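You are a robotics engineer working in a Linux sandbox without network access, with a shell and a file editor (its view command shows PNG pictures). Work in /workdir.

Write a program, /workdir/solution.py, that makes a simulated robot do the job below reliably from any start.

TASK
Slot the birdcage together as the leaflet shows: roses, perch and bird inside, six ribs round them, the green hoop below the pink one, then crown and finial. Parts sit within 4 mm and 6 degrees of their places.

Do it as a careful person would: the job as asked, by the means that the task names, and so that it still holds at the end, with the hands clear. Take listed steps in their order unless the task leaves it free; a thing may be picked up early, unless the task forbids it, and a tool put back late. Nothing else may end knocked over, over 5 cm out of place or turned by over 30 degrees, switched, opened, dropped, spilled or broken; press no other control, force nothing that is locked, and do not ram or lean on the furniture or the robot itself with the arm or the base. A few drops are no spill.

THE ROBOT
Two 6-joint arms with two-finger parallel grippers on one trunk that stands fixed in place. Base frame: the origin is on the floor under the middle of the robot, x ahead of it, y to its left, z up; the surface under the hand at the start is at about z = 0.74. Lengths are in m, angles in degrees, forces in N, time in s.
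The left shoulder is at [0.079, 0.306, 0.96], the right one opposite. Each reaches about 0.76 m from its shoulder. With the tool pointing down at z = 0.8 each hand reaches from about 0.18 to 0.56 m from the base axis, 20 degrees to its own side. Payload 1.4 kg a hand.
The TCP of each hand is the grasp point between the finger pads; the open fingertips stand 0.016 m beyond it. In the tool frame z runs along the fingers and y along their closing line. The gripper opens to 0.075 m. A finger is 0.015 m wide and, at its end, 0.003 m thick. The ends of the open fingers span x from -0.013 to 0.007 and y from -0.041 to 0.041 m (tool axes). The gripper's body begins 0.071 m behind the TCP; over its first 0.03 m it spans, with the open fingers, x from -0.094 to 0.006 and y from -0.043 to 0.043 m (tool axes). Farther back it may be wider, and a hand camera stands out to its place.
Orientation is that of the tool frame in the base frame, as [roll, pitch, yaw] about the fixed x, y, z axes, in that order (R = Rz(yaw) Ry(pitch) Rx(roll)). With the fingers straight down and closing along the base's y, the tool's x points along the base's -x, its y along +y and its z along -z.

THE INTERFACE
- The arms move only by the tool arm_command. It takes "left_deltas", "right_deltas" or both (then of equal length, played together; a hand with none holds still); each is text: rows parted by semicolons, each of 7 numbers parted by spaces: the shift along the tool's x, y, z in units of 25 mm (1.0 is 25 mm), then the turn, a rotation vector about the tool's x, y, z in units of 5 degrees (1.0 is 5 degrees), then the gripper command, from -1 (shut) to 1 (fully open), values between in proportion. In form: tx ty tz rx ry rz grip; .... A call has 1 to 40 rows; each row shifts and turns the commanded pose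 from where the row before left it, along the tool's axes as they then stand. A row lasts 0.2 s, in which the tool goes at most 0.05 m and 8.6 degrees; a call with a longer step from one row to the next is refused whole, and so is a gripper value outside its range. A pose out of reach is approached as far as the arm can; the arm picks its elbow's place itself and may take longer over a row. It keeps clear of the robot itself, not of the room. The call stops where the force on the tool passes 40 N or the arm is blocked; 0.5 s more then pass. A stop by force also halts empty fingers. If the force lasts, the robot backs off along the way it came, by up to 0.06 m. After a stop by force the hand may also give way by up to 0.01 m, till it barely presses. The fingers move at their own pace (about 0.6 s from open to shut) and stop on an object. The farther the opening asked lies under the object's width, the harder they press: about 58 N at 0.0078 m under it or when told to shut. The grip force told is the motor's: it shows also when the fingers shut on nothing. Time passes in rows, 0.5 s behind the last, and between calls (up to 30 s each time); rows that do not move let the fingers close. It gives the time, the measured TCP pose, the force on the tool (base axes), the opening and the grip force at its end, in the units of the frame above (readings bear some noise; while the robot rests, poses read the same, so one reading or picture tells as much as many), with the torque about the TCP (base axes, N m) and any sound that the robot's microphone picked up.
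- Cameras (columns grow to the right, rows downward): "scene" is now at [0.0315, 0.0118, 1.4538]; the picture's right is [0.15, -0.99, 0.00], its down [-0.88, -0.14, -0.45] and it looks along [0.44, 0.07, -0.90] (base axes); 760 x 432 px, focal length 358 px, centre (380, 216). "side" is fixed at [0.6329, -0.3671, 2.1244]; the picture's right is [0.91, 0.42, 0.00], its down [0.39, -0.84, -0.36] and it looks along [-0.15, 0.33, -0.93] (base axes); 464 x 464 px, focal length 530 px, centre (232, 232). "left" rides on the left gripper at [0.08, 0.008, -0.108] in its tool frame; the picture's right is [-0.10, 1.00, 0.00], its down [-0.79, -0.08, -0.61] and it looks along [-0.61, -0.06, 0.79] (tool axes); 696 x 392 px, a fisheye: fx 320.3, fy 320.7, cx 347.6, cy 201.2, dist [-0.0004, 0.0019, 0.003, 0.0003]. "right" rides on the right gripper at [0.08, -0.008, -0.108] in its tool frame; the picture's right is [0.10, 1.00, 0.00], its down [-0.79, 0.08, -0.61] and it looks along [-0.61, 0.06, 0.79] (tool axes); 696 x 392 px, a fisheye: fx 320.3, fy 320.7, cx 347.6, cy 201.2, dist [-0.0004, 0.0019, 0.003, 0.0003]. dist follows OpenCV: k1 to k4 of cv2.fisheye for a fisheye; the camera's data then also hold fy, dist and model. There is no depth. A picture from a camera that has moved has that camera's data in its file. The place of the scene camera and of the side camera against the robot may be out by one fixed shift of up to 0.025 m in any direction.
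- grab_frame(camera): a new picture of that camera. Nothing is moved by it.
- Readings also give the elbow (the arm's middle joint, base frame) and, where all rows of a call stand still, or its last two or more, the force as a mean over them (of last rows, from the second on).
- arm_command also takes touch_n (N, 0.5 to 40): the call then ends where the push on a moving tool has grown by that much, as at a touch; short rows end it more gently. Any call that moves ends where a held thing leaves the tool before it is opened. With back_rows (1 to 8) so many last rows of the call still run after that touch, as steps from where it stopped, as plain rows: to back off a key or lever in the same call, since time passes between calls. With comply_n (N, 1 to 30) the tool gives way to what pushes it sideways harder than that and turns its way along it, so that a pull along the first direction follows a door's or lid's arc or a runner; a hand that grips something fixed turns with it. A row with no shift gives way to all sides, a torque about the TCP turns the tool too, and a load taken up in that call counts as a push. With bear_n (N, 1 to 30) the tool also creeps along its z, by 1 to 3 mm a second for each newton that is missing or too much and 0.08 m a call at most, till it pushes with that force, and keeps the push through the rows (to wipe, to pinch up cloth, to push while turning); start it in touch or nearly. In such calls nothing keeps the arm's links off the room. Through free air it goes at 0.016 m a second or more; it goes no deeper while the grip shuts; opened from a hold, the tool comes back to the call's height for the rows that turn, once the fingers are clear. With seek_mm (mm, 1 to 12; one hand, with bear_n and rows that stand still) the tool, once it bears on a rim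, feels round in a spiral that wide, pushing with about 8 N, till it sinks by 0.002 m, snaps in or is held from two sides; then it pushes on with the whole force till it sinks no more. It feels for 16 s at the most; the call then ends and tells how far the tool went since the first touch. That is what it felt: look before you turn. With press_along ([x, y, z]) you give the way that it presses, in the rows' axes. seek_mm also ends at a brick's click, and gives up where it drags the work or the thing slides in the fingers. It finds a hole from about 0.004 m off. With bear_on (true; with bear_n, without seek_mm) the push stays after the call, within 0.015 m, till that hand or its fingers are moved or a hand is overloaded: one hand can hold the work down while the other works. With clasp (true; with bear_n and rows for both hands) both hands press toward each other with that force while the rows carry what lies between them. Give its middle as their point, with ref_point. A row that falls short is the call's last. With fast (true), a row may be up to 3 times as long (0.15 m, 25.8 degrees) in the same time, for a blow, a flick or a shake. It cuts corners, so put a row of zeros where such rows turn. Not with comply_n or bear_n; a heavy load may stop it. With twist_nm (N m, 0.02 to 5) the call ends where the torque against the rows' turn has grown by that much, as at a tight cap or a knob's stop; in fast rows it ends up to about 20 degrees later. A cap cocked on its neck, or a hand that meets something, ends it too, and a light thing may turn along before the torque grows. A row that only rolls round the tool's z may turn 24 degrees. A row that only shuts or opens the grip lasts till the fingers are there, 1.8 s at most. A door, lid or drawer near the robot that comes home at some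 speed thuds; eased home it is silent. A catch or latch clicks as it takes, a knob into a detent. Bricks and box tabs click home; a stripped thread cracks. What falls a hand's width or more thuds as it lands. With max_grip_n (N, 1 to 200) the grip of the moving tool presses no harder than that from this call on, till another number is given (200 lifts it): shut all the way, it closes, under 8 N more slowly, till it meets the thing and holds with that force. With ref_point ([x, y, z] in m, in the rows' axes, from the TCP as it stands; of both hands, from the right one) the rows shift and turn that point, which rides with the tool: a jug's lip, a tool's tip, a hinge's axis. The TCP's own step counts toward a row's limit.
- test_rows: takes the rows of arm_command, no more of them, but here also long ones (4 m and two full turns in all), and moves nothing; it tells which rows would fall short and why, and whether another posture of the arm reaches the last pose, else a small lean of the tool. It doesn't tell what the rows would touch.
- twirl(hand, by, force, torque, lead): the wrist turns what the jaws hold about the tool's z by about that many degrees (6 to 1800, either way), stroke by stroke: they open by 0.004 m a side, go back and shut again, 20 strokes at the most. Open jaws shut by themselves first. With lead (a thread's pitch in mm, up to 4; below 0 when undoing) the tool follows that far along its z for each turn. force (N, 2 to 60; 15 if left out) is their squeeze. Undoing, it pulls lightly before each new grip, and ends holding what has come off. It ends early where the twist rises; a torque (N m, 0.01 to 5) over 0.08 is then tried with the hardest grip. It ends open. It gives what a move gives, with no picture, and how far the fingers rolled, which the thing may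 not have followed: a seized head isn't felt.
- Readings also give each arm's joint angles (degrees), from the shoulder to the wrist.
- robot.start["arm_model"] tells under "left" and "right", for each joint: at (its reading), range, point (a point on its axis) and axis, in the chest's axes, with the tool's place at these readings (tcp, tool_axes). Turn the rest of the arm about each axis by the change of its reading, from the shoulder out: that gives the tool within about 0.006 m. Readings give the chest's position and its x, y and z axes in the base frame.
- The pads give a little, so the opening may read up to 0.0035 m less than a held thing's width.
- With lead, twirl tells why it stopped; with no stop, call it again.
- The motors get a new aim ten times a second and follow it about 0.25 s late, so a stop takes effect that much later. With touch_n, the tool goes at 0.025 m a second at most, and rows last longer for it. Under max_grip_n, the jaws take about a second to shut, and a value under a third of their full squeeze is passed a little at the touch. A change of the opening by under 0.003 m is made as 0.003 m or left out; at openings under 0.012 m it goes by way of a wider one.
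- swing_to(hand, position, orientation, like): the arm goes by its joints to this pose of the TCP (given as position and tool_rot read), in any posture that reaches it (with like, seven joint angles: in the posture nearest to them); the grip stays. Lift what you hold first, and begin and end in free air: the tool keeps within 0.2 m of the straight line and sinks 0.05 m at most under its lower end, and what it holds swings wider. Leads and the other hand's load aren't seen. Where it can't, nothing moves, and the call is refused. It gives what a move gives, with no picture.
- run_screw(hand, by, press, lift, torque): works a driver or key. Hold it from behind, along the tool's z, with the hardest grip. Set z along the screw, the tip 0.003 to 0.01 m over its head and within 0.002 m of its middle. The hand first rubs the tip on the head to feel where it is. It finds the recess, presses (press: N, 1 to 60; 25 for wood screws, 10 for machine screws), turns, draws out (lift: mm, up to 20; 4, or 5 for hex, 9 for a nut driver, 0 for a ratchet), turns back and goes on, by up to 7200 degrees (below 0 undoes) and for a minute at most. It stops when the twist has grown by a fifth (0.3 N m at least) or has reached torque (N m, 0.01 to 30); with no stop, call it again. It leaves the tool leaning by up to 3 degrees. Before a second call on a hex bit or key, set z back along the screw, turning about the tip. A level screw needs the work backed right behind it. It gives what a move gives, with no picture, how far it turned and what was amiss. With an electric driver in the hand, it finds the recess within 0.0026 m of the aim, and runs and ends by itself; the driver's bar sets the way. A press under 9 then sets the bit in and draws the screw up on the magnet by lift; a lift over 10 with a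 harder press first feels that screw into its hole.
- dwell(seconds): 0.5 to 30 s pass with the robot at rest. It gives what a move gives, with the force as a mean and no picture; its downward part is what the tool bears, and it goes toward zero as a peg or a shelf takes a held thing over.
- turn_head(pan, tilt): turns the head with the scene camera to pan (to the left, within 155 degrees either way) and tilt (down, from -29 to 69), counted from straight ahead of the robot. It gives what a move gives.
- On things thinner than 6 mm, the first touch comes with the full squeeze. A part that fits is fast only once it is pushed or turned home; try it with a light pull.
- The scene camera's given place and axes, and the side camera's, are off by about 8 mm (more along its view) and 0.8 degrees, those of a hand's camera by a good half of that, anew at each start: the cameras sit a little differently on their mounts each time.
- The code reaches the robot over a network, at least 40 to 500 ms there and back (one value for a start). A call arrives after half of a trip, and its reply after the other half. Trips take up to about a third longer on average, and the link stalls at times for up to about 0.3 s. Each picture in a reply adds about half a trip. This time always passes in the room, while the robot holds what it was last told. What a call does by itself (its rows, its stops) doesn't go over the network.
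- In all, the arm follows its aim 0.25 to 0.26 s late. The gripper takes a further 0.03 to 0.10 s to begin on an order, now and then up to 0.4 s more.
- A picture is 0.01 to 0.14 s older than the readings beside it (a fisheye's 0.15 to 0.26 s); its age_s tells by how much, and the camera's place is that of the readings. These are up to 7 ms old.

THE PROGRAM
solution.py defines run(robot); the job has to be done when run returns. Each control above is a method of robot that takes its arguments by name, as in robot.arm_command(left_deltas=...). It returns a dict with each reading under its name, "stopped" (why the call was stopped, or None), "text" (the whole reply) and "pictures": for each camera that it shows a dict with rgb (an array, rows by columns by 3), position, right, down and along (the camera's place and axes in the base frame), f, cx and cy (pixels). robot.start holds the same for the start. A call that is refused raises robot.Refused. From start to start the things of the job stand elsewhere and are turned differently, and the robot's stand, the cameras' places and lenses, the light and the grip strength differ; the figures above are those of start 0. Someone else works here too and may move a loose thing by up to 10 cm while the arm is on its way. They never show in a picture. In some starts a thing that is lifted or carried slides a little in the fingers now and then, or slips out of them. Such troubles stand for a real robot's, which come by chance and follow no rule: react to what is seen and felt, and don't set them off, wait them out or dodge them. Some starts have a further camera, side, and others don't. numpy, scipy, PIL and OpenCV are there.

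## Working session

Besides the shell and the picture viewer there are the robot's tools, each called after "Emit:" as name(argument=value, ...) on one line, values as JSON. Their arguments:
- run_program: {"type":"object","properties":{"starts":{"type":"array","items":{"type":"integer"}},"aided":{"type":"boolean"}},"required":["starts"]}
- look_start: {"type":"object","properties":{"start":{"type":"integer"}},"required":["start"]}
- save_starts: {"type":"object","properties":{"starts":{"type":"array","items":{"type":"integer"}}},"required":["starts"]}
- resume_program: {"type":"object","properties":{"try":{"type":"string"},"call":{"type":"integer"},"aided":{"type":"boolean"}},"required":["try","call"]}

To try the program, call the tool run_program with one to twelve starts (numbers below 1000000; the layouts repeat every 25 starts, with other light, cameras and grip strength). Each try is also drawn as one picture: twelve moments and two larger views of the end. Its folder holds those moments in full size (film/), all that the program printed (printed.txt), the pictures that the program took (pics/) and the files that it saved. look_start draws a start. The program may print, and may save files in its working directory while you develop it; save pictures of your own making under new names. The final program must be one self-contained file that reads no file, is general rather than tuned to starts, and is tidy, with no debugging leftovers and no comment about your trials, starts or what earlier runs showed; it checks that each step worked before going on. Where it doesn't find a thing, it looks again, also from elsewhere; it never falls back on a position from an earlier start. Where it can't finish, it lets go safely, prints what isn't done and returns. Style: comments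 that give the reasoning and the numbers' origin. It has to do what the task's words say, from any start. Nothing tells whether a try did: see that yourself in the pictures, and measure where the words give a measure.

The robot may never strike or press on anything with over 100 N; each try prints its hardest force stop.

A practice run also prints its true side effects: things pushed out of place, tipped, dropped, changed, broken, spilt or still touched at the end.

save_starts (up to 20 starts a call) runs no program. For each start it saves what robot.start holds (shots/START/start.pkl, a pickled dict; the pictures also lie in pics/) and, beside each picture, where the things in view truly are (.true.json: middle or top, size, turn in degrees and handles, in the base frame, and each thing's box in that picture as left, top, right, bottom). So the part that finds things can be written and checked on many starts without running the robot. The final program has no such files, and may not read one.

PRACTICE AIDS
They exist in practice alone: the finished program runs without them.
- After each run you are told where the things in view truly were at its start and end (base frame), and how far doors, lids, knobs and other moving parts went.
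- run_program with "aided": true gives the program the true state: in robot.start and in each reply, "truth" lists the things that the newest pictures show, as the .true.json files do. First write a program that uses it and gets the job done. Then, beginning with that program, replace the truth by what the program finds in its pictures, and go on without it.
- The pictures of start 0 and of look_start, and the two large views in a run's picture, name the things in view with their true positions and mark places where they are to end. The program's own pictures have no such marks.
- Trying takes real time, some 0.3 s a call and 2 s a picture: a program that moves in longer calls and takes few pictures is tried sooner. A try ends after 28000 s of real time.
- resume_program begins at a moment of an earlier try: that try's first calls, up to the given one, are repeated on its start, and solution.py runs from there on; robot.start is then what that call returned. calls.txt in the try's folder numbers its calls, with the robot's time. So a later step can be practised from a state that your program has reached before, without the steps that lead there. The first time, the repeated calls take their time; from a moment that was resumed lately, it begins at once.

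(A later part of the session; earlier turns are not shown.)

```bash
cd /workdir
python build.py dev && cat src/l_job.py | sed -n 1,400p
```

```text
2721 lines
# ----------------------------------------------------------------------------------------------
# The job
# ----------------------------------------------------------------------------------------------

TOUCH = 10              # N; the force that the motors tell wanders by about 4
PRESENT = 0.45          # the support of an outline that is there is 0.5 to 0.9, of one that isn't under 0.3


class Part:
    """T is where it is (None if that isn't known); place is the number of the place that it fills, if any."""

    def __init__(self, kind):
        self.kind, self.solid, self.T, self.place, self.views = kind, SOLIDS[kind], None, None, []
        self.amiss = False      # it was put in, has been shut in, and no longer looks right


class Hold:
    """A part in a hand. P is its pose in the tool, rest the turn in which it lay."""

    def __init__(self, hand, part, P, grasp, width):
        self.hand, self.part, self.P, self.width = hand, part, P, width
        self.grasp_width, self.rest = grasp.width, part.T[:3, :3]
        self.worth, self.plain = 1.0, True      # how well its outline fitted last time, and whether it could be made out
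        self.troubles = 0

    def stance(self):
        return Stance(0.0, self.hand, Grasp(inverse(self.P), max(self.grasp_width, round(self.width)), 0.0), None, None, None)


# Base frame. Parked, a hand is high and to its own side; from the lookouts the cameras cover the table between them.
PARKED = {hand: pose(tool_turn(0, 10), [290, side * 380, 1010]) for hand, side in zip(HANDS, (1, -1))}
LOOKOUTS = [(260, 180, 0, -12), (260, 400, 0, -12), (330, 60, -60, 0), (420, 330, -70, 10), (400, 250, 60, 0), (260, 20, 0, -8)]


PATIENCE = 3000         # s; three times what the job takes when all goes well


class Job:
    def __init__(self, robot):
        self.rig, self.hold = Rig(robot), None
        self.parts = [Part(kind) for kind, _ in PLACES]
        self.failed = []        # tool poses from which something didn't work
        self.last_pick = None   # the tool pose from which a part was last picked up
        self.audit_due = False

    # -- What stands where ---------------------------------------------------------------------

    def things(self, *but):
        if self.hold:
            self.hold.part.T = self.rig.tool(self.hold.hand) @ self.hold.P
        return self.rig.fixtures() + [(p.solid, p.T) for p in self.parts if p.T is not None and p not in but]

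    def wobbly(self):
        """The parts that stand on the tips of their pegs. A touch topples them, and then they may roll off the table."""
        return [p for p in self.parts if p.kind in PEG_DEPTH and p.T is not None and p.T[2, 2] > 0.99 and p.T[2, 3] < 10]

    def room(self, *but, other_arm=None):
        halos = [(p.solid, shifted(p.T, 3 * heading(a))) for p in self.wobbly() if p not in but for a in range(0, 360, 90)]
        return Room(self.rig.board, self.things(*but) + halos, other_arm)

    def cage(self):
        return [(FLOOR, self.rig.floor)] + [(part.solid, part.T) for part in self.placed()]

    def look(self, camera):
        return self.rig.look(camera, self.things(), self.cage())

    def filling(self, number):
        """The part that fills a place, or None."""
        return next((part for part in self.parts if number is not None and part.place == number), None)

    def target(self, number):
        """A place, set by the part that bears it where that one has play in its own seat."""
        kind, T = PLACES[number]
        bearer = self.filling(BEARER.get(kind))
        place = self.rig.floor @ T
        return pose(place[:3, :3], carry(bearer.T, (T - PLACES[bearer.place][1])[:3, 3])) if bearer else place

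    def seated(self, number, T):
        kind, place = PLACES[number][0], self.target(number)
        apart, turned = difference(kind, place, T)
        if kind not in PEGGED:
            return apart < 3.5 and turned < 5
        # A peg that is all the way down is in its hole, which holds it upright; only the bird can still face amiss.
        askew = abs(step_between(place, T)[5]) if kind == "bird" else 0
        return abs(T[2, 3] - place[2, 3]) < 2.8 and apart < 6 and turned < 12 and askew < 4.5

    def vacant(self, kind, T):
        return all(part.T is None or difference(kind, part.T, T)[0] > 15 for part in self.parts if part.kind == kind)

    def placed(self):
        return sorted((part for part in self.parts if part.place is not None), key=lambda part: part.place)

    def in_cage(self, part):
        return np.hypot(*(part.T - self.rig.floor)[:2, 3]) < SLOT_RADIUS + 10 and part.T[2, 2] > 0.9

    def follow_cage(self, views):
        """The floor lies loose, and a few newtons slide it. Moves it, with all that is in, to where close views show it."""
        rig, things = self.rig, self.things()
        views = [view for view in views if view.located and np.linalg.norm((view.T - rig.floor)[:3, 3]) < 450]
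        outlines = [(view, marks_outline(FLOOR_MARKS, rig.floor, view, things)) for view in views]
        # The parts have play in their seats, so it takes a good sight of the floor itself to tell a small move.
        least = 1.2 if sum(len(marks[0]) for _, marks in outlines) > 120 else 4.0
        outlines += [(view, landmark_outline(solid, T, view, things)) for view in views for solid, T in self.cage()]
        for mm, degrees, enough in ((2.5, 1.5, LOCATED), (12, 6, PRESENT)):
            spread = spread_at(spread_of([mm, mm, 0.01], [0.01, 0.01, degrees]), -rig.floor[:3, 3])
            fit = fit_move(outlines, np.eye(4), spread, 5, 500)
            if fit.support > enough and fit.count > 100:
                move = nudged(np.eye(4), step_between(np.eye(4), fit.T) * [1, 1, 0, 0, 0, 1])
                slots = carry(rig.floor, heading(SLOT_ANGLES) * SLOT_RADIUS)
                if np.linalg.norm(carry(move, slots) - slots, axis=1).max() > least:
                    rig.floor = move @ rig.floor
                    for part in self.placed():
                        part.T = move @ part.T
                return

    # -- Getting about -------------------------------------------------------------------------

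    def go(self, hand, goal, opening=None, roundabout=True):
        """Takes a hand to goal if there is a way past everything as it stands. Returns whether there is."""
        rig, carried = self.rig, [self.hold.part] if self.hold and self.hold.hand == hand else []
        room = self.room(*carried, other_arm=rig.balls(OTHER[hand]))
        load = (self.hold.part.solid, self.hold.P) if carried else None
        if room.clearance(hand, goal[None], opening or rig.opening(hand), load)[0] < -2:
            return False
        if opening and room.clearance(hand, goal[None], rig.opening(hand))[0] < 3 and opening < rig.opening(hand) - 3:
            rig.set_jaws(hand, opening)
        way = find_way(room, hand, rig.tool(hand), goal, rig.opening(hand), load, roundabout)
        if way is None:
            return False
        # The arm cuts corners by up to half a row's length, so it slows down where there is little room.
        gaps = minimum_filter1d(room.clearance(hand, way, rig.opening(hand), load), 3)
        stopped = rig.follow(hand, way, pace=np.clip(1.8 * gaps, 14, 40), opening=opening)
        if stopped:
            raise Trouble("the %s hand was stopped on its way: %s" % (hand, stopped))
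        return True

    def park(self, hand):
        """Returns whether the hand is out of the way."""
        goal = inverse(self.rig.board) @ PARKED[hand]
        return np.abs(step_between(self.rig.tool(hand), goal)).max() < 15 or self.go(hand, goal)

    def travel(self, hand, goal, opening=None):
        """Like go, but rather than be gone round, the other hand makes way if it is empty."""
        if not self.go(hand, goal, opening, roundabout=False):
            if not self.hold or self.hold.hand == hand:
                self.park(OTHER[hand])
            if not self.go(hand, goal, opening):
                raise Trouble("there is no clear way for the %s hand" % hand)

    def make_room(self, hand, poses):
        """Parks the other hand if it stands near any of these poses of this one."""
        gaps = gaps_to_arm(*arm_balls(hand, self.rig.board, np.array(poses), WIDEST), self.rig.balls(OTHER[hand]))
        if gaps.min() < 25 and not self.park(OTHER[hand]):
            raise Trouble("the %s hand can't get out of the way" % OTHER[hand])

    def watch(self, hand, points, but=(), holder_poses=()):
        """Brings an empty hand to where it sees these points. Returns whether it got there."""
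        rig, other = self.rig, OTHER[hand]
        poses = np.array([rig.tool(other), *holder_poses])
        centres, radii = arm_balls(other, rig.board, poses, rig.opening(other) + SPARE)
        room = self.room(other_arm=(centres.reshape(-1, 3), np.tile(radii, len(poses))))
        screens = self.things(*but) + [(gripper_solid(round(rig.opening(other))), poses[min(1, len(poses) - 1)]),
                                       (BEAM, inverse(rig.board))]
        across = points.mean(0) - carry(poses[1], MOUNT[other][:3, 3]) if len(holder_poses) else None
        balls = centres[0, radii > 20], radii[radii > 20]
        goals = vantages(room, hand, rig.tool(hand), points, screens, balls, across, self.failed)[:3]
        for goal, roundabout in [*((goal, False) for goal in goals), *((goal, True) for goal in goals)]:
            with self.remembering(goal):
                if np.abs(step_between(rig.tool(hand), goal)).max() < 12 or self.go(hand, goal, None, roundabout):
                    return True
        return False

    def close_views(self, parts):
        """Pictures of these parts from both hands, as far as each can get a sight of them."""
        points = np.vstack([carry(part.T, part.solid.skin(5.0)) for part in parts])
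        return [self.look(hand) for hand in HANDS if self.watch(hand, points[::len(points) // 300 + 1], parts)]

    # -- Finding -------------------------------------------------------------------------------

    def lost(self, kind=None):
        return [p for p in self.parts if p.T is None and kind in (None, p.kind)]

    def loose(self, kind):
        return [p for p in self.parts if p.kind == kind and p.place is None and p.T is not None]

    def spot(self, views):
        """Looks for all lost parts in these views: first where they are laid out or belong, then anywhere."""
        views = [view for view in views if view.located]
        self.follow_cage(views)
        open_places = [(kind, self.target(number)) for number, (kind, _) in enumerate(PLACES) if not self.filling(number)]
        for kind, T in [*(("rib", T) for T in IN_RACK), *ON_RAILS.items(), *open_places[:1]]:
            if self.lost(kind) and self.vacant(kind, T):
                fit = fit_solid(SOLIDS[kind], T, spread_of([1, 1, 0.3], [0.7, 0.7, 1]), views, self.things(), tries=300)
                if fit.count > 40 and fit.support > PRESENT:
                    self.lost(kind)[0].T = fit.T
        # Big parts come first, so that they aren't taken for small ones of their colour.
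        for kind in ("green hoop", "pink hoop", "crown", "bird", "rose", "perch", "rib", "finial"):
            lost = self.lost(kind)
            for part, sighting in zip(lost, sightings(views, kind, self.things(), len(lost)) if lost else ()):
                part.views = sorted(views, key=lambda view: np.linalg.norm((view.T - sighting.T)[:3, 3]))
                part.T = at_rest(kind, sighting.T, part.views[0].T[:3, 3])

    def search(self, kind=None, earlier=()):
        """Looks from one place after another till all parts, or one of this kind, are found. Returns whether they are."""
        def lookouts():
            for hand in 2 * HANDS:      # one may stand in the other's way at first
                self.park(hand)
            yield [self.look(camera) for camera in (*HANDS, "scene")] + list(earlier)
            for x, y, towards, tilt in LOOKOUTS:
                views = []
                for hand, side in zip(HANDS, (1, -1)):
                    with contextlib.suppress(Trouble):
                        goal = pose(tool_turn(side * towards, tilt), [x, side * y, 965])
                        self.travel(hand, inverse(self.rig.board) @ goal, WIDEST)
                        views.append(self.look(hand))
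                yield views

        missing = len(self.lost(kind))
        for views in lookouts():
            self.spot(views)
            if len(self.lost(kind)) < (missing if kind else 1):
                return True
        return False

    def sight(self, part, views):
        """Finds the part anew in close pictures, near where it was thought to be. Returns whether it is there."""
        kind, solid, known = part.kind, part.solid, self.things(part)
        middle, large = carry(part.T, solid.middle), solid.radius > 50
        earlier = [] if large else seen_by(part.views, middle)[:1]        # a second view tells the depth
        found = fit_solid(solid, part.T, about_middle(solid, part.T, [2, 2, 0.7], 2), views + earlier, known)
        if found.support < (PRESENT if large else 0.8):
            showing = seen_by(views, middle)
            tries = [sight_at(showing + more, kind, showing[0].pixels(middle), known, [part.T])
                     for more in ([earlier, []] if earlier else [[]]) if showing]
            found = next((s for s in tries if s.score > max(CONVINCING - 0.05, tries[-1].score - 0.06)), None)
        if found is None or not views:
            part.T = None
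            self.spot(views)
            return False
        part.T, part.views = at_rest(kind, found.T, views[0].T[:3, 3]), views
        return True

    # -- Holding -------------------------------------------------------------------------------

    def check_grip(self):
        if self.rig.opening(self.hold.hand) < self.hold.width / 2:
            raise Trouble("the %s has left the fingers" % self.hold.part.kind)

    def underside(self):
        return carry(self.rig.tool(self.hold.hand) @ self.hold.P, self.hold.part.solid.all_corners)[:, 2].min()

    def measure(self, *watchers):
        """Finds the held part's pose in the hand, from the hand's own camera and any watchers'. Returns the views."""
        rig, hold, part = self.rig, self.hold, self.hold.part
        self.check_grip()
        own, *others = taken = [self.look(hand) for hand in (hold.hand, *watchers)]
        others, screens = [view for view in others if view.located], taken[-1].screens
        if others and not own.located:
            # The hand's own camera has no mat in view, so the part, as the watcher sees it, tells where the hand is.
            spread = rig.doubt(hold.hand, part.T[:3, 3]) + spread_of(1.5, 1)
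            seen = fit_solid(part.solid, part.T, spread, others, self.things(part))
            if seen.support > PRESENT:
                noise = spread_at(seen.covariance, seen.T[:3, :3] @ inverse(hold.P)[:3, 3]) + spread_of(1, 0.7)
                rig.correct(hold.hand, own, seen.T @ inverse(hold.P), noise)
                screens = own.screens
            else:
                others = []
        for view in taken:
            view.screens = screens
        self.fit_held(own.tool, [own, *others])
        return taken

    def fit_held(self, tool, views):
        """Between flat pads a part can slide along them and pivot about their closing line, but hardly do more."""
        hold, part, known = self.hold, self.hold.part, self.things(self.hold.part)
        if part.kind == "rib":
            # Its sides lie flat on the pads; fit after fit from one place would heap up a slant that isn't there.
            closing = max([*hold.P[:3, :2].T, *-hold.P[:3, :2].T], key=Y.dot)
            hold.P = nudged(hold.P, np.r_[0, 0, 0, turn_of(swing(closing, Y)) / 2], Z * 7)

        def fit(pivot, mm, degrees, depth=1.0):
            T, pads = tool @ nudged(hold.P, np.r_[0, 0, 0, 0, pivot, 0], Z * 7), carry(tool, Z * 7)
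            sight = unit(pads - views[0].T[:3, 3])
            squash = block_diag(np.eye(3) - (1 - depth) * np.outer(sight, sight), np.eye(3))
            spread = squash @ spread_of(mm, degrees, tool[:3, :3]) @ squash
            # Without a swell, a shape that is 0.2 mm too thin would be taken to be 3 mm nearer.
            return fit_solid(part.solid, T, spread_at(spread, T[:3, 3] - pads), views, known, swell=0.6)

        def worth(f):
            return (f.support + f.weakest) / 2      # a view along the pads can't see a pivot, and mustn't outvote one that does

        def merit(f):
            return worth(f) - 0.07 - 0.004 * min(difference(part.kind, f.T, tool @ hold.P)[1], 25)

        loose = 0.5 if part.solid.radius > 50 else 1.0
        # One camera alone tells the distance so badly that a small part would creep along its sight from fit to fit.
        best = fit(0, [1.2, 0.7, 1.2], np.array([2, 3, 2]) * loose, 0.2 if len(views) == 1 else 1.0)
        if worth(best) < np.clip(hold.worth - 0.08, 0.55, 0.7):
            wider = [fit(pivot, [4, 1, 4], np.array([5, 9, 5]) * loose) for pivot in (0, -20 * loose, 20 * loose)]
            if max(f.support for f in [best, *wider]) < PRESENT:
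                wider += [fit(pivot, [5, 1, 5], [6, 9, 6]) for pivot in (-90, -65, -40, -20, 20, 40, 65, 90)]
            best = max(wider, key=merit) if max(map(merit, wider)) > worth(best) else best
        if best.support > 0.3 and best.count > 30:
            hold.P, hold.worth = inverse(tool) @ best.T, worth(best)
        part.T, hold.plain = tool @ hold.P, best.support > 0.3 or best.count < 60

    def check_sight(self):
        if not self.hold.plain:
            raise Trouble("it can't be made out how the %s lies in the fingers" % self.hold.part.kind)

    def close_on(self, part, stance):
        """From the stand-off, goes in along the fingers and shuts them. Returns the new hold."""
        rig, hand, tool = self.rig, stance.hand, stance.tool
        rig.settle(hand, stand_off(stance), 2.0)
        if rig.move(hand, tool, pace=5, touch_n=TOUCH) and np.linalg.norm(step_between(rig.tool(hand), tool)[:3]) > 3:
            rig.shift(hand, 25 * stance.away)
            raise Trouble("the %s hand met something on its way in to the %s" % (hand, part.kind))
        rig.settle(hand, tool, 1.5, tries=2)
        if carry(part.T, part.solid.all_corners)[:, 2].max() < 8:
            # A rib that lies flat is only 4 mm high, so the fingertips go right down onto the mat.
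            rig.shift(hand, -Z * (rig.tool(hand)[2, 3] - tool[2, 3] + 2.5), pace=3, pressing=True)
        # Jaws that shut fast or hard on a small round thing can shoot it across the room; under 8 N they shut slowly.
        for force in [200] if part.solid.radius > 50 else [7, 25 if part.kind == "bird" else 200]:
            rig.set_jaws(hand, 0, force)
            width = rig.opening(hand)
            if not 0.65 * stance.grasp.width - 0.9 < width < stance.grasp.width + 6:        # the pads give a little
                rig.set_jaws(hand, stance.opening)
                rig.shift(hand, STAND_OFF * stance.away)
                raise Trouble("the fingers shut to %.0f mm on the %s" % (width, part.kind))
        # Shutting draws the part and the hand together along the closing line.
        P = inverse(rig.tool(hand)) @ part.T
        off = (P @ inverse(inverse(tool) @ part.T))[1, 3]
        return Hold(hand, part, shifted(P, -Y * off), stance.grasp, width)

    def pick(self, part, stance):
        """Returns without the part if it turns out to lie otherwise than was planned for."""
        rig, hand, planned = self.rig, stance.hand, part.T
        self.make_room(hand, [stance.tool, stand_off(stance)])
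        self.travel(hand, stand_off(stance), stance.opening)
        views, skin = [self.look(hand)], carry(planned, part.solid.skin(5.0))
        if unhidden(views[0], skin, views[0].screens).mean() < (0.15 if part.solid.radius > 50 else 0.6):
            views[:0] = [self.look(OTHER[hand])] if self.watch(OTHER[hand], skin, [part], [rig.tool(hand), stance.tool]) else []
        if not self.sight(part, views):
            raise Trouble("the %s is no longer where it was" % part.kind)
        apart, turned = difference(part.kind, planned, part.T)
        if apart > 7 or turned > 12:
            return
        # The hand follows the part's shift and its turn about the vertical; a fitted lean is too unsure to follow.
        twin = min(twins(part.kind), key=lambda t: np.linalg.norm(step_between(planned, part.T @ t)[3:]))
        part.T, pads = part.T @ twin, carry(stance.tool, Z * 7)
        step = np.r_[carry(part.T @ inverse(planned), pads) - pads, 0, 0, step_between(planned, part.T)[5]]
        tool = nudged(stance.tool, step, pads)
        tools = moved([tool] * 4, np.outer(range(4), Z))
        gaps = self.room(part).clearance(hand, tools, stance.opening)
        if gaps.max() < 0.5:
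            raise Trouble("the fingers have no room at the %s" % part.kind)
        tool = tools[np.argmax(gaps > min(2.0, gaps.max() - 0.3))]
        self.hold, part.place, part.views = self.close_on(part, stance._replace(tool=tool)), None, []
        if rig.shift(hand, Z * max(PICK_LIFT, FREE[part.kind] if self.in_cage(part) else 0), pace=8):
            raise Trouble("the %s could not be lifted" % part.kind)
        self.measure()

    def let_go(self, stance):
        hand, self.hold.part.T = self.hold.hand, self.rig.tool(self.hold.hand) @ self.hold.P
        self.rig.set_jaws(hand, stance.opening)
        self.hold = None
        if self.rig.shift(hand, STAND_OFF * stance.away, pace=10):
            raise Trouble("the %s hand was stopped as it backed off" % hand)

    def hand_over(self, meeting):
        rig, hold, taker = self.rig, self.hold, meeting.taker
        part, grasp_pose = hold.part, inverse(meeting.giver_tool @ hold.P) @ taker.tool
        self.make_room(hold.hand, [meeting.giver_tool])
        self.travel(hold.hand, meeting.giver_tool)
        self.travel(taker.hand, stand_off(taker), taker.opening)
        planned = hold.P
        view = self.measure(taker.hand)[1]
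        self.check_sight()
        if np.linalg.norm(carry(hold.P @ grasp_pose, Z * 7) - carry(planned @ grasp_pose, Z * 7)) > 6:
            return
        # What counts is where the part is as the taker sees it, whatever is amiss with either arm's place.
        fit = fit_solid(part.solid, part.T, about_middle(part.solid, part.T, 2.5, 1), [view], self.things(part))
        part.T = fit.T if fit.support > PRESENT else part.T
        new_hold = self.close_on(part, taker._replace(tool=part.T @ grasp_pose))
        new_hold.rest = hold.rest
        rig.set_jaws(hold.hand, min(hold.width + SPARE, WIDEST))
        self.hold = new_hold
        if rig.shift(hold.hand, -STAND_OFF * rig.tool(hold.hand)[:3, 2], pace=10):
            raise Trouble("the %s hand was stopped as it backed off" % hold.hand)
        self.measure(hold.hand)
        self.park(hold.hand)

    def set_down(self, stance):
        hand, part = stance.hand, self.hold.part
        self.make_room(hand, [stance.tool, stand_off(stance)])
        self.travel(hand, shifted(stance.tool, Z * 15))
        self.measure()
        self.rig.shift(hand, -Z * (self.underside() + 0.5), pace=3, touch_n=TOUCH, pressing=True)
        if self.underside() > 10:
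            raise Trouble("the %s doesn't come down onto the mat" % part.kind)
```

```bash
cd /workdir && cat src/l_job.py | sed -n 400,766p
```

```text
            raise Trouble("the %s doesn't come down onto the mat" % part.kind)
        self.let_go(stance)
        self.sight(part, [self.look(hand)])

    # -- Putting in ----------------------------------------------------------------------------

    def push(self, height):
        """Lowers the held part from this height over its place, step by step; if it sticks, lifts it back.

        The arm strays by a millimetre as it sets off, and a peg sticks on a rim from that far off. So the hand goes
        6 mm in, which is 3 N on a peg that has stuck, and stirs. Whenever it stays too high it stirs once more, wider
        and further back, since a stuck peg skates the way that the fingers point."""
        rig, hand, kind = self.rig, self.hold.hand, self.hold.part.kind
        top, back = rig.reading(hand)[2, 3], -2 * rig.tool(hand)[:3, 2] * [1, 1, 0]
        circle, first = heading(np.arange(0, 361, 45)), height - ENTRY[kind] + 6

        def sunk():
            return top - rig.reading(hand)[2, 3]

        # A hoop that catches on a rib tilts in the fingers unfelt, so it is looked at before it goes far.
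        last = height + 2.5 if kind in PEGGED else min(height + 2.5, first + 7)
        depths = np.linspace(first, last, int((last - first) / 8) + 2)
        for step, depth in zip(np.diff(depths, prepend=0), depths):
            stir = [*(2.5 * circle - Z * step), -Z * step] if depth == first else []
            rig.shift(hand, -Z * step, *stir, pace=2.5, pressing=True)
            if sunk() < min(depth, height) - 3:
                rig.shift(hand, *(back + (4.5 if depth == first else 2.5) * circle), 0 * Z, pace=2.5, pressing=True)
                if sunk() < min(depth, height) - 3.5:
                    return rig.withdraw(hand, Z * sunk())

    def insert(self, number, stance):
        """Lowers the held part into its place, measuring before and after each push, and lets go once it is home."""
        rig, hold, hand = self.rig, self.hold, stance.hand
        part, kind, place = hold.part, hold.part.kind, stance.tool @ inverse(stance.grasp.G)
        entry, bearer, twin = ENTRY[kind], self.filling(BEARER.get(kind)), inverse(self.target(number)) @ place
        tip = -Z * entry * (kind in PEGGED)
        poses = [shifted(stance.tool, Z * (entry + 2)), stance.tool, stand_off(stance), shifted(stance.tool, Z * FREE[kind])]
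        self.make_room(hand, poses)
        self.travel(hand, poses[-1])
        near_tip = part.solid.skin(5.0)[part.solid.skin(5.0)[:, 2] < 12]
        watched = self.watch(OTHER[hand], carry(shifted(place, Z * (entry + 2)), near_tip), [part], poses)
        watchers = [OTHER[hand]] * watched

        def tool_for(height, aside=np.zeros(3)):
            R = (place @ inverse(hold.P))[:3, :3]
            if kind in ROUND:
                R = swing((rig.tool(hand) @ hold.P)[:3, 2], Z) @ rig.tool(hand)[:3, :3]
            return pose(R, place[:3, 3] + Z * height + aside - R @ hold.P[:3, 3])

        def give_up(why):
            self.failed += [rig.tool(watcher) for watcher in watchers]      # it may be in the way, or see badly from there
            if rig.blocked:
                with contextlib.suppress(Trouble):
                    self.park(OTHER[hand])
            rig.withdraw(hand, Z * (max(FREE[kind] - height, 0) + 2 * rig.force(hand)))     # the arm gives 2 mm a newton
            raise Trouble("the %s %s" % (kind, why))

        pushes = corrections = presses = centrings = 0
        rig.blocked = False
        for _ in range(20):
            views = self.measure(*watchers)
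            self.follow_cage(views)
            if bearer:
                fit = self.refit(bearer, views, [1, 1, 0.3], 1)
                bearer.T = fit.T if fit.support > PRESENT else bearer.T
            place = self.target(number) @ twin
            height, off = part.T[2, 3] - place[2, 3], (carry(part.T, tip) - place[:3, 3]) * [1, 1, 0]
            lean, aside = difference(kind, place, part.T)[1], heading(140.0 * pushes) * 1.2 * (pushes >= 2)
            is_in = height < entry - 3 and np.linalg.norm(off) < (6 if height < 2.5 else 4)
            if not hold.plain:
                give_up("can't be made out in the fingers")
            elif is_in and height < 1.3 + 1.2 * min(presses, 2):
                # The ribs have play in their slots, so what rests on them is drawn to the middle before it is let go.
                drift = (part.T - rig.floor)[:3, 3] * [1, 1, 0]
                if kind in ("rose", "perch", "bird", "rib") or centrings == 2 or np.linalg.norm(drift) < 1.4:
                    break
                centrings += 1
                rig.shift(hand, -1.2 * drift, pace=2, pressing=True)
            elif rig.blocked:
                give_up("is out of reach as it is held")
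            elif pushes + presses >= 6 or lean > 15:
                give_up("doesn't go into its place")
            elif rig.force(hand) > 2 * TOUCH or corrections >= 2 and height > entry + 6:
                give_up("meets something over its place")
            elif is_in:
                presses += 1
                rig.move(hand, tool_for(-2.5), pace=3, touch_n=2 * TOUCH, pressing=True)
            elif height < entry + 0.5:
                # It may be in touch, and would drag the cage along if it went sideways now.
                rig.withdraw(hand, Z * (entry + 3 - height))
            elif not self.has_room(np.array([tool_for(0), tool_for(entry + 2.5)])):
                give_up("has turned too far in the fingers")
            elif height < entry + 5.5 and lean < 4 and np.linalg.norm(off - aside) < 1.0 + 0.3 * corrections:
                pushes, corrections = pushes + 1, 0
                self.push(height)
            else:
                corrections += 1
                goal = tool_for(entry + 2.5, aside)
                if rig.move(hand, goal, pace=5 if height < entry + 20 else 10, touch_n=1.5 * TOUCH) is None:
                    rig.settle(hand, goal, 0.6, carry(hold.P, tip), 2)
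        else:
            give_up("doesn't come to stand over its place")
        self.let_go(stance)
        views = [self.look(camera) for camera in (hand, *watchers)]
        if difference(kind, place, self.target(number))[1] < 5:
            self.verify(part, number, views)
        else:
            part.T = self.refit(part, views, 2, 2).T        # a stopover, from which it is taken again next

    def has_room(self, tools):
        hand = self.hold.hand
        return (joints_for(hand, self.rig.board @ tools)[1].min() > 0
                and self.room(self.hold.part).clearance(hand, tools, self.hold.width + 4).min() > -1)

    def refit(self, part, views, mm, degrees):
        views, known = [view for view in views if view.located], self.things(part)
        fit = fit_solid(part.solid, part.T, spread_of(mm, degrees), views, known)
        if "hoop" in part.kind and fit.support < 0.85:
            # Its ring fits however it is turned; only with the tabs in the right place do these find their edges too.
            turned = [fit_solid(part.solid, fit.T @ pose(turn(Z * yaw)), spread_of(0.5, [0.5, 0.5, 5]), views, known, rounds=3, tries=100)
                      for yaw in range(12, 180, 12)]
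            best = max(turned, key=lambda f: f.support * f.count)
            if best.support * best.count > 1.05 * fit.support * fit.count:
                return best
        return fit

    def verify(self, part, number, views):
        fit = self.refit(part, views, 2, 2)
        if fit.support < 0.3:
            part.T = None
            raise Trouble("the %s is not to be seen in its place" % part.kind)
        part.T = fit.T
        if not self.seated(number, part.T):
            raise Trouble("the %s sits %.0f mm and %.0f degrees off its place"
                          % (part.kind, *difference(part.kind, self.target(number), part.T)))
        part.place = number
        self.audit_due |= number in (4, len(PLACES) - 1)      # before the ribs shut the inside in, and at the end

    def audit(self):
        """Looks over all that is in. What has been knocked out counts as loose again, unless it can't be got at."""
        placed, self.audit_due = self.placed(), False
        if placed:
            views = self.close_views(placed)
            self.follow_cage(views)
            for part in placed:
                fit = self.refit(part, views, 1.5, [2, 2, 8 if part.kind == "bird" else 2])
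                if fit.count > 60:
                    part.amiss = fit.support < 0.3 or not self.seated(part.place, fit.T)
                    part.T = fit.T if fit.support > PRESENT else part.T
                    if part.amiss and not self.filling(SHUT_IN_BY.get(part.kind)):
                        print("The %s is out of its place again." % part.kind)
                        part.T, part.place, part.amiss = part.T if fit.support > 0.3 else None, None, False

    # -- Deciding what to do next --------------------------------------------------------------

    def grudge(self, stance):
        return 2 * sum(near_any(np.array(self.failed).reshape(-1, 4, 4), stance.tool, 20, 20))

    def picks(self, part):
        """The stances for picking a part up. Those that failed before, and those blinded by the beam, come later."""
        room, middle, beam = self.room(part), carry(part.T, part.solid.middle), [(BEAM, inverse(self.rig.board))]

        def cost(stance):
            blind = not in_sight(carry(stand_off(stance), MOUNT[stance.hand][:3, 3]), middle[None], beam, ((), ()))[0]
            return stance.cost + 2 * blind + self.grudge(stance)

        # Where room is short, a narrow margin has to do, or a hold 2 mm higher up.
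        found = next(filter(None, (either_hand(room, part.kind, shifted(part.T, Z * up), PICK_LIFT, GRASPS[part.kind], margin)
                                   for up, margin in ((0, 0.7), (0, 0.3), (2, 0.3), (2, 0.0)))), [])
        return sorted((s._replace(cost=cost(s)) for s in found), key=lambda s: s.cost)

    def placings(self, number, room, grasps, margins=(1.0, 0.4), stopovers=()):
        """The stances for filling a place, or else one of the stopovers, best first."""
        kind, place = PLACES[number][0], self.target(number)
        poses, extras = map(np.array, zip(*[(place @ twin, 0.0) for twin in twins(kind)], *stopovers))
        found = next(filter(None, (either_hand(room, kind, place, FREE[kind], grasps, margin, inverse(place) @ poses)
                                   for margin in margins)), [])
        which = [np.abs(poses - s.tool @ inverse(s.grasp.G)).sum((1, 2)).argmin() for s in found]
        eyes = moved(np.reshape([s.tool @ MOUNT[s.hand] for s in found], (-1, 4, 4)), Z * ENTRY[kind])
        extras = extras[which] + blindness(eyes, poses[which, :3, 3])
        # A firm hold counts most here, and a camera below the fingers sees a peg best.
        return sorted((s._replace(cost=s.cost + 0.4 * s.grasp.cost ** 2 + max(s.tool[2, 0] + 0.6, 0) + self.grudge(s) + extra)
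                       for s, extra in zip(found, extras)), key=lambda s: s.cost)

    def stopovers(self, number, room, placings):
        """Where a part may be put in first and then be taken better: poses, each with the cost of the rest of the way.

        The bird may stand facing elsewhere. A rib may stand in another slot: no wrist can turn it from the rack to a far one."""
        kind = PLACES[number][0]
        if kind == "bird":
            return [(self.target(number) @ pose(turn(Z * yaw)), 4.5 + abs(yaw) / 90) for yaw in range(-165, 181, 15) if yaw]
        slots = [self.target(n) for n in range(number + 1, len(PLACES)) if kind == PLACES[n][0] == "rib"]
        slots = [T for T in slots if self.vacant(kind, T)]
        grasps = list({id(s.grasp): s.grasp for s in placings}.values())[:24]
        return [(T, onward[0]) for T in slots
                for onward in [direct_pick(either_hand(room, kind, T, FREE[kind], grasps), placings)] if onward]

    def in_the_way(self, part):
        """A wobbly part that this one would touch as it is lifted, or None."""
        swept = cKDTree(np.vstack([carry(part.T, part.solid.skin()) + Z * up for up in range(0, PICK_LIFT, 5)]))
        return next((other for other in self.wobbly() if part not in self.wobbly()
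                     and swept.query(carry(other.T, other.solid.skin()))[0].min() < 5), None)

    def plan_pick(self, number):
        """Which loose part to take for a place, and from which stance."""
        kind = PLACES[number][0]
        loose = sorted(self.loose(kind), key=lambda p: np.hypot(*p.T[:2, 3]))
        for other in filter(None, map(self.in_the_way, loose)):
            for stance in self.picks(other)[:1]:
                return other, stance
        room = self.room(*filter(self.in_cage, loose))
        placings = self.placings(number, room, GRASPS[kind])
        # A rib that isn't in the rack may be in the way, so it comes first. In the rack only the two end ones are free.
        free = [p for p in loose if not in_box(p.T[:3, 3], RACK)] or loose[::max(len(loose) - 1, 1)]
        choice = [(part, picks) for part in free for picks in [self.picks(part)] if picks]
        if not choice:
            self.sight(free[0], self.close_views(free[:1]))         # it may lie otherwise than it seemed to
            raise Trouble("neither hand can get at the %s" % kind)
        plans = [(99, choice[-1][1][0], choice[-1][0])]

        def consider(part, way, extra):
            plans.extend([(way[0] + extra, way[1], part)] if way else [])
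            plans.sort(key=lambda plan: plan[0])

        for part, picks in choice:
            consider(part, direct_pick(picks, placings), 0)
        stopovers = self.stopovers(number, room, placings) if plans[0][0] > 7 else []
        for part, picks in choice if stopovers else ():
            grasps = [s.grasp for s in best_of_each(picks).values()][:60]
            consider(part, direct_pick(picks, self.placings(number, room, grasps, stopovers=stopovers)), 1)
        if plans[0][0] > 9:
            (part, picks), room = choice[-1], self.room(choice[-1][0])
            if kind in ROUND:
                consider(part, find_relay(room, kind, picks, placings, [part.T[:3, :3]]), 2)
            if kind not in ("rose", "finial"):      # these are too small for two hands
                consider(part, find_meeting(room, kind, picks, placings, self.failed), 2)
        _, stance, part = plans[0]
        return part, stance

    @contextlib.contextmanager
    def remembering(self, tool):
        """Trouble in here counts against this pose of the tool in later plans."""
        try:
            yield
        except Trouble:
            self.failed.append(tool)
            raise

    def fetch(self, number):
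        for part in self.loose(PLACES[number][0]):
            if self.seated(number, part.T):
                # It has dropped into its place by itself.
                return self.verify(part, number, self.close_views([part]))
        part, stance = self.plan_pick(number)
        self.last_pick = stance.tool
        with self.remembering(stance.tool):
            self.pick(part, stance)

    def pass_on(self, number):
        """Takes the held part one step on: into its place if this hold serves there, else towards a hold that does."""
        hold, kind = self.hold, self.hold.part.kind
        if hold.troubles:
            self.measure()
        if hold.troubles >= 4:
            return self.put_down()
        room, held, relay, meeting = self.room(hold.part), hold.stance(), None, None
        due = kind == PLACES[number][0]                                 # if not, it was only in the way, and is set aside
        number = number if due else first_place(kind)

        def ways_in(stopovers=()):
            return [s for s in self.placings(number, room, [held.grasp], [0.4], stopovers) if due and s.hand == hold.hand]

        ready = ways_in()
        if not ready or ready[0].cost > 6.5:
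            placings = self.placings(number, room, GRASPS[kind])
            ready = ways_in(self.stopovers(number, room, placings))
        if not ready or ready[0].cost > (9 if kind == "rib" else 6.5):
            relay = find_relay(room, kind, [held], placings, [hold.rest], 0.4) if kind in ROUND else None
            meeting = None if relay else find_meeting(room, kind, [held], placings, self.failed)
            if not (ready or relay or meeting):
                meeting = find_meeting(room, kind, [held], go_betweens(kind, held, placings), self.failed)
        if relay and not (ready and ready[0].cost < relay.cost):
            self.failed.append(self.last_pick)
            self.set_down(relay.stance)
        elif meeting and not (ready and ready[0].cost < meeting.cost):
            with self.remembering(meeting.giver_tool):
                self.hand_over(meeting)
        elif ready:
            with self.remembering(ready[0].tool):
                self.insert(number, ready[0])
        else:
            self.put_down()

    def put_down(self):
        hold, kind, room = self.hold, self.hold.part.kind, self.room(self.hold.part)
        self.failed.append(self.last_pick)
        # A rib is hard to get up off the mat, so it goes back into the rack if it can.
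        slots = [T for T in IN_RACK if kind == "rib" and hold.troubles < 7 and self.vacant(kind, T)]
        returns = [s for T in slots for s in stances(room, hold.hand, kind, T, FREE[kind], [hold.stance().grasp], 0.4)]
        if returns:
            stance = min(returns, key=lambda s: s.cost + self.grudge(s))
            with self.remembering(stance.tool):
                return self.insert(first_place(kind), stance)
        stance = find_put_down(room, hold.hand, kind, hold.P, min(hold.width + SPARE, WIDEST))
        if stance is None:
            raise Trouble("there is nowhere to put the %s down" % kind)
        self.set_down(stance)

    def regain(self):
        """After trouble: finds out whether the part is still in the hand."""
        self.audit_due = True
        if self.hold:
            self.hold.troubles += 1
            try:
                self.check_grip()
            except Trouble:
                hand, self.hold.part.T, self.hold = self.hold.hand, None, None
                self.rig.set_jaws(hand, 20)

    def assemble(self):
        """Works at the first empty place, one step at a time, till all are filled or one can't be."""
        steps, vain_searches = collections.Counter(), collections.Counter()
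        while self.rig.reply["clock"] < PATIENCE:
            number = next((n for n in range(len(PLACES)) if not self.filling(n)), None)
            kind = None if number is None else PLACES[number][0]
            steps[number] += 1
            try:
                if steps[number] > 30:
                    return
                elif self.hold:
                    self.pass_on(number)
                elif kind and self.lost(kind) and vain_searches[kind] < (1 if self.loose(kind) else 3):
                    vain_searches[kind] += not self.search(kind)
                elif self.audit_due:
                    self.audit()
                elif self.loose(kind):
                    self.fetch(number)
                else:
                    return
            except (Trouble, self.rig.robot.Refused, np.linalg.LinAlgError) as trouble:
                print("Trying again, as", trouble)
                self.regain()

    def finish(self):
        """Leaves both hands empty and clear of the work."""
        with contextlib.suppress(Trouble):
            if self.hold:
                self.put_down()
        if self.hold:
            # There is no planned spot for it, so it is lowered till it touches and left there.
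            hand = self.hold.hand
            self.rig.shift(hand, -Z * self.hold.part.T[2, 3], pace=5, touch_n=TOUCH / 2, pressing=True)
            with contextlib.suppress(Trouble):
                self.let_go(Stance(0, hand, None, None, min(self.hold.width + SPARE, WIDEST), -self.rig.tool(hand)[:3, 2]))
        for hand in 2 * HANDS:
            with contextlib.suppress(Trouble):
                self.park(hand)


def run(robot):
    job = Job(robot)
    with contextlib.suppress(Trouble):
        job.search(earlier=job.rig.first_views)
    job.assemble()
    job.finish()
    missing = [kind for number, (kind, _) in enumerate(PLACES) if not job.filling(number) or job.filling(number).amiss]
    print("Not in place: " + ", ".join(missing) if missing else "The birdcage is together.")
```

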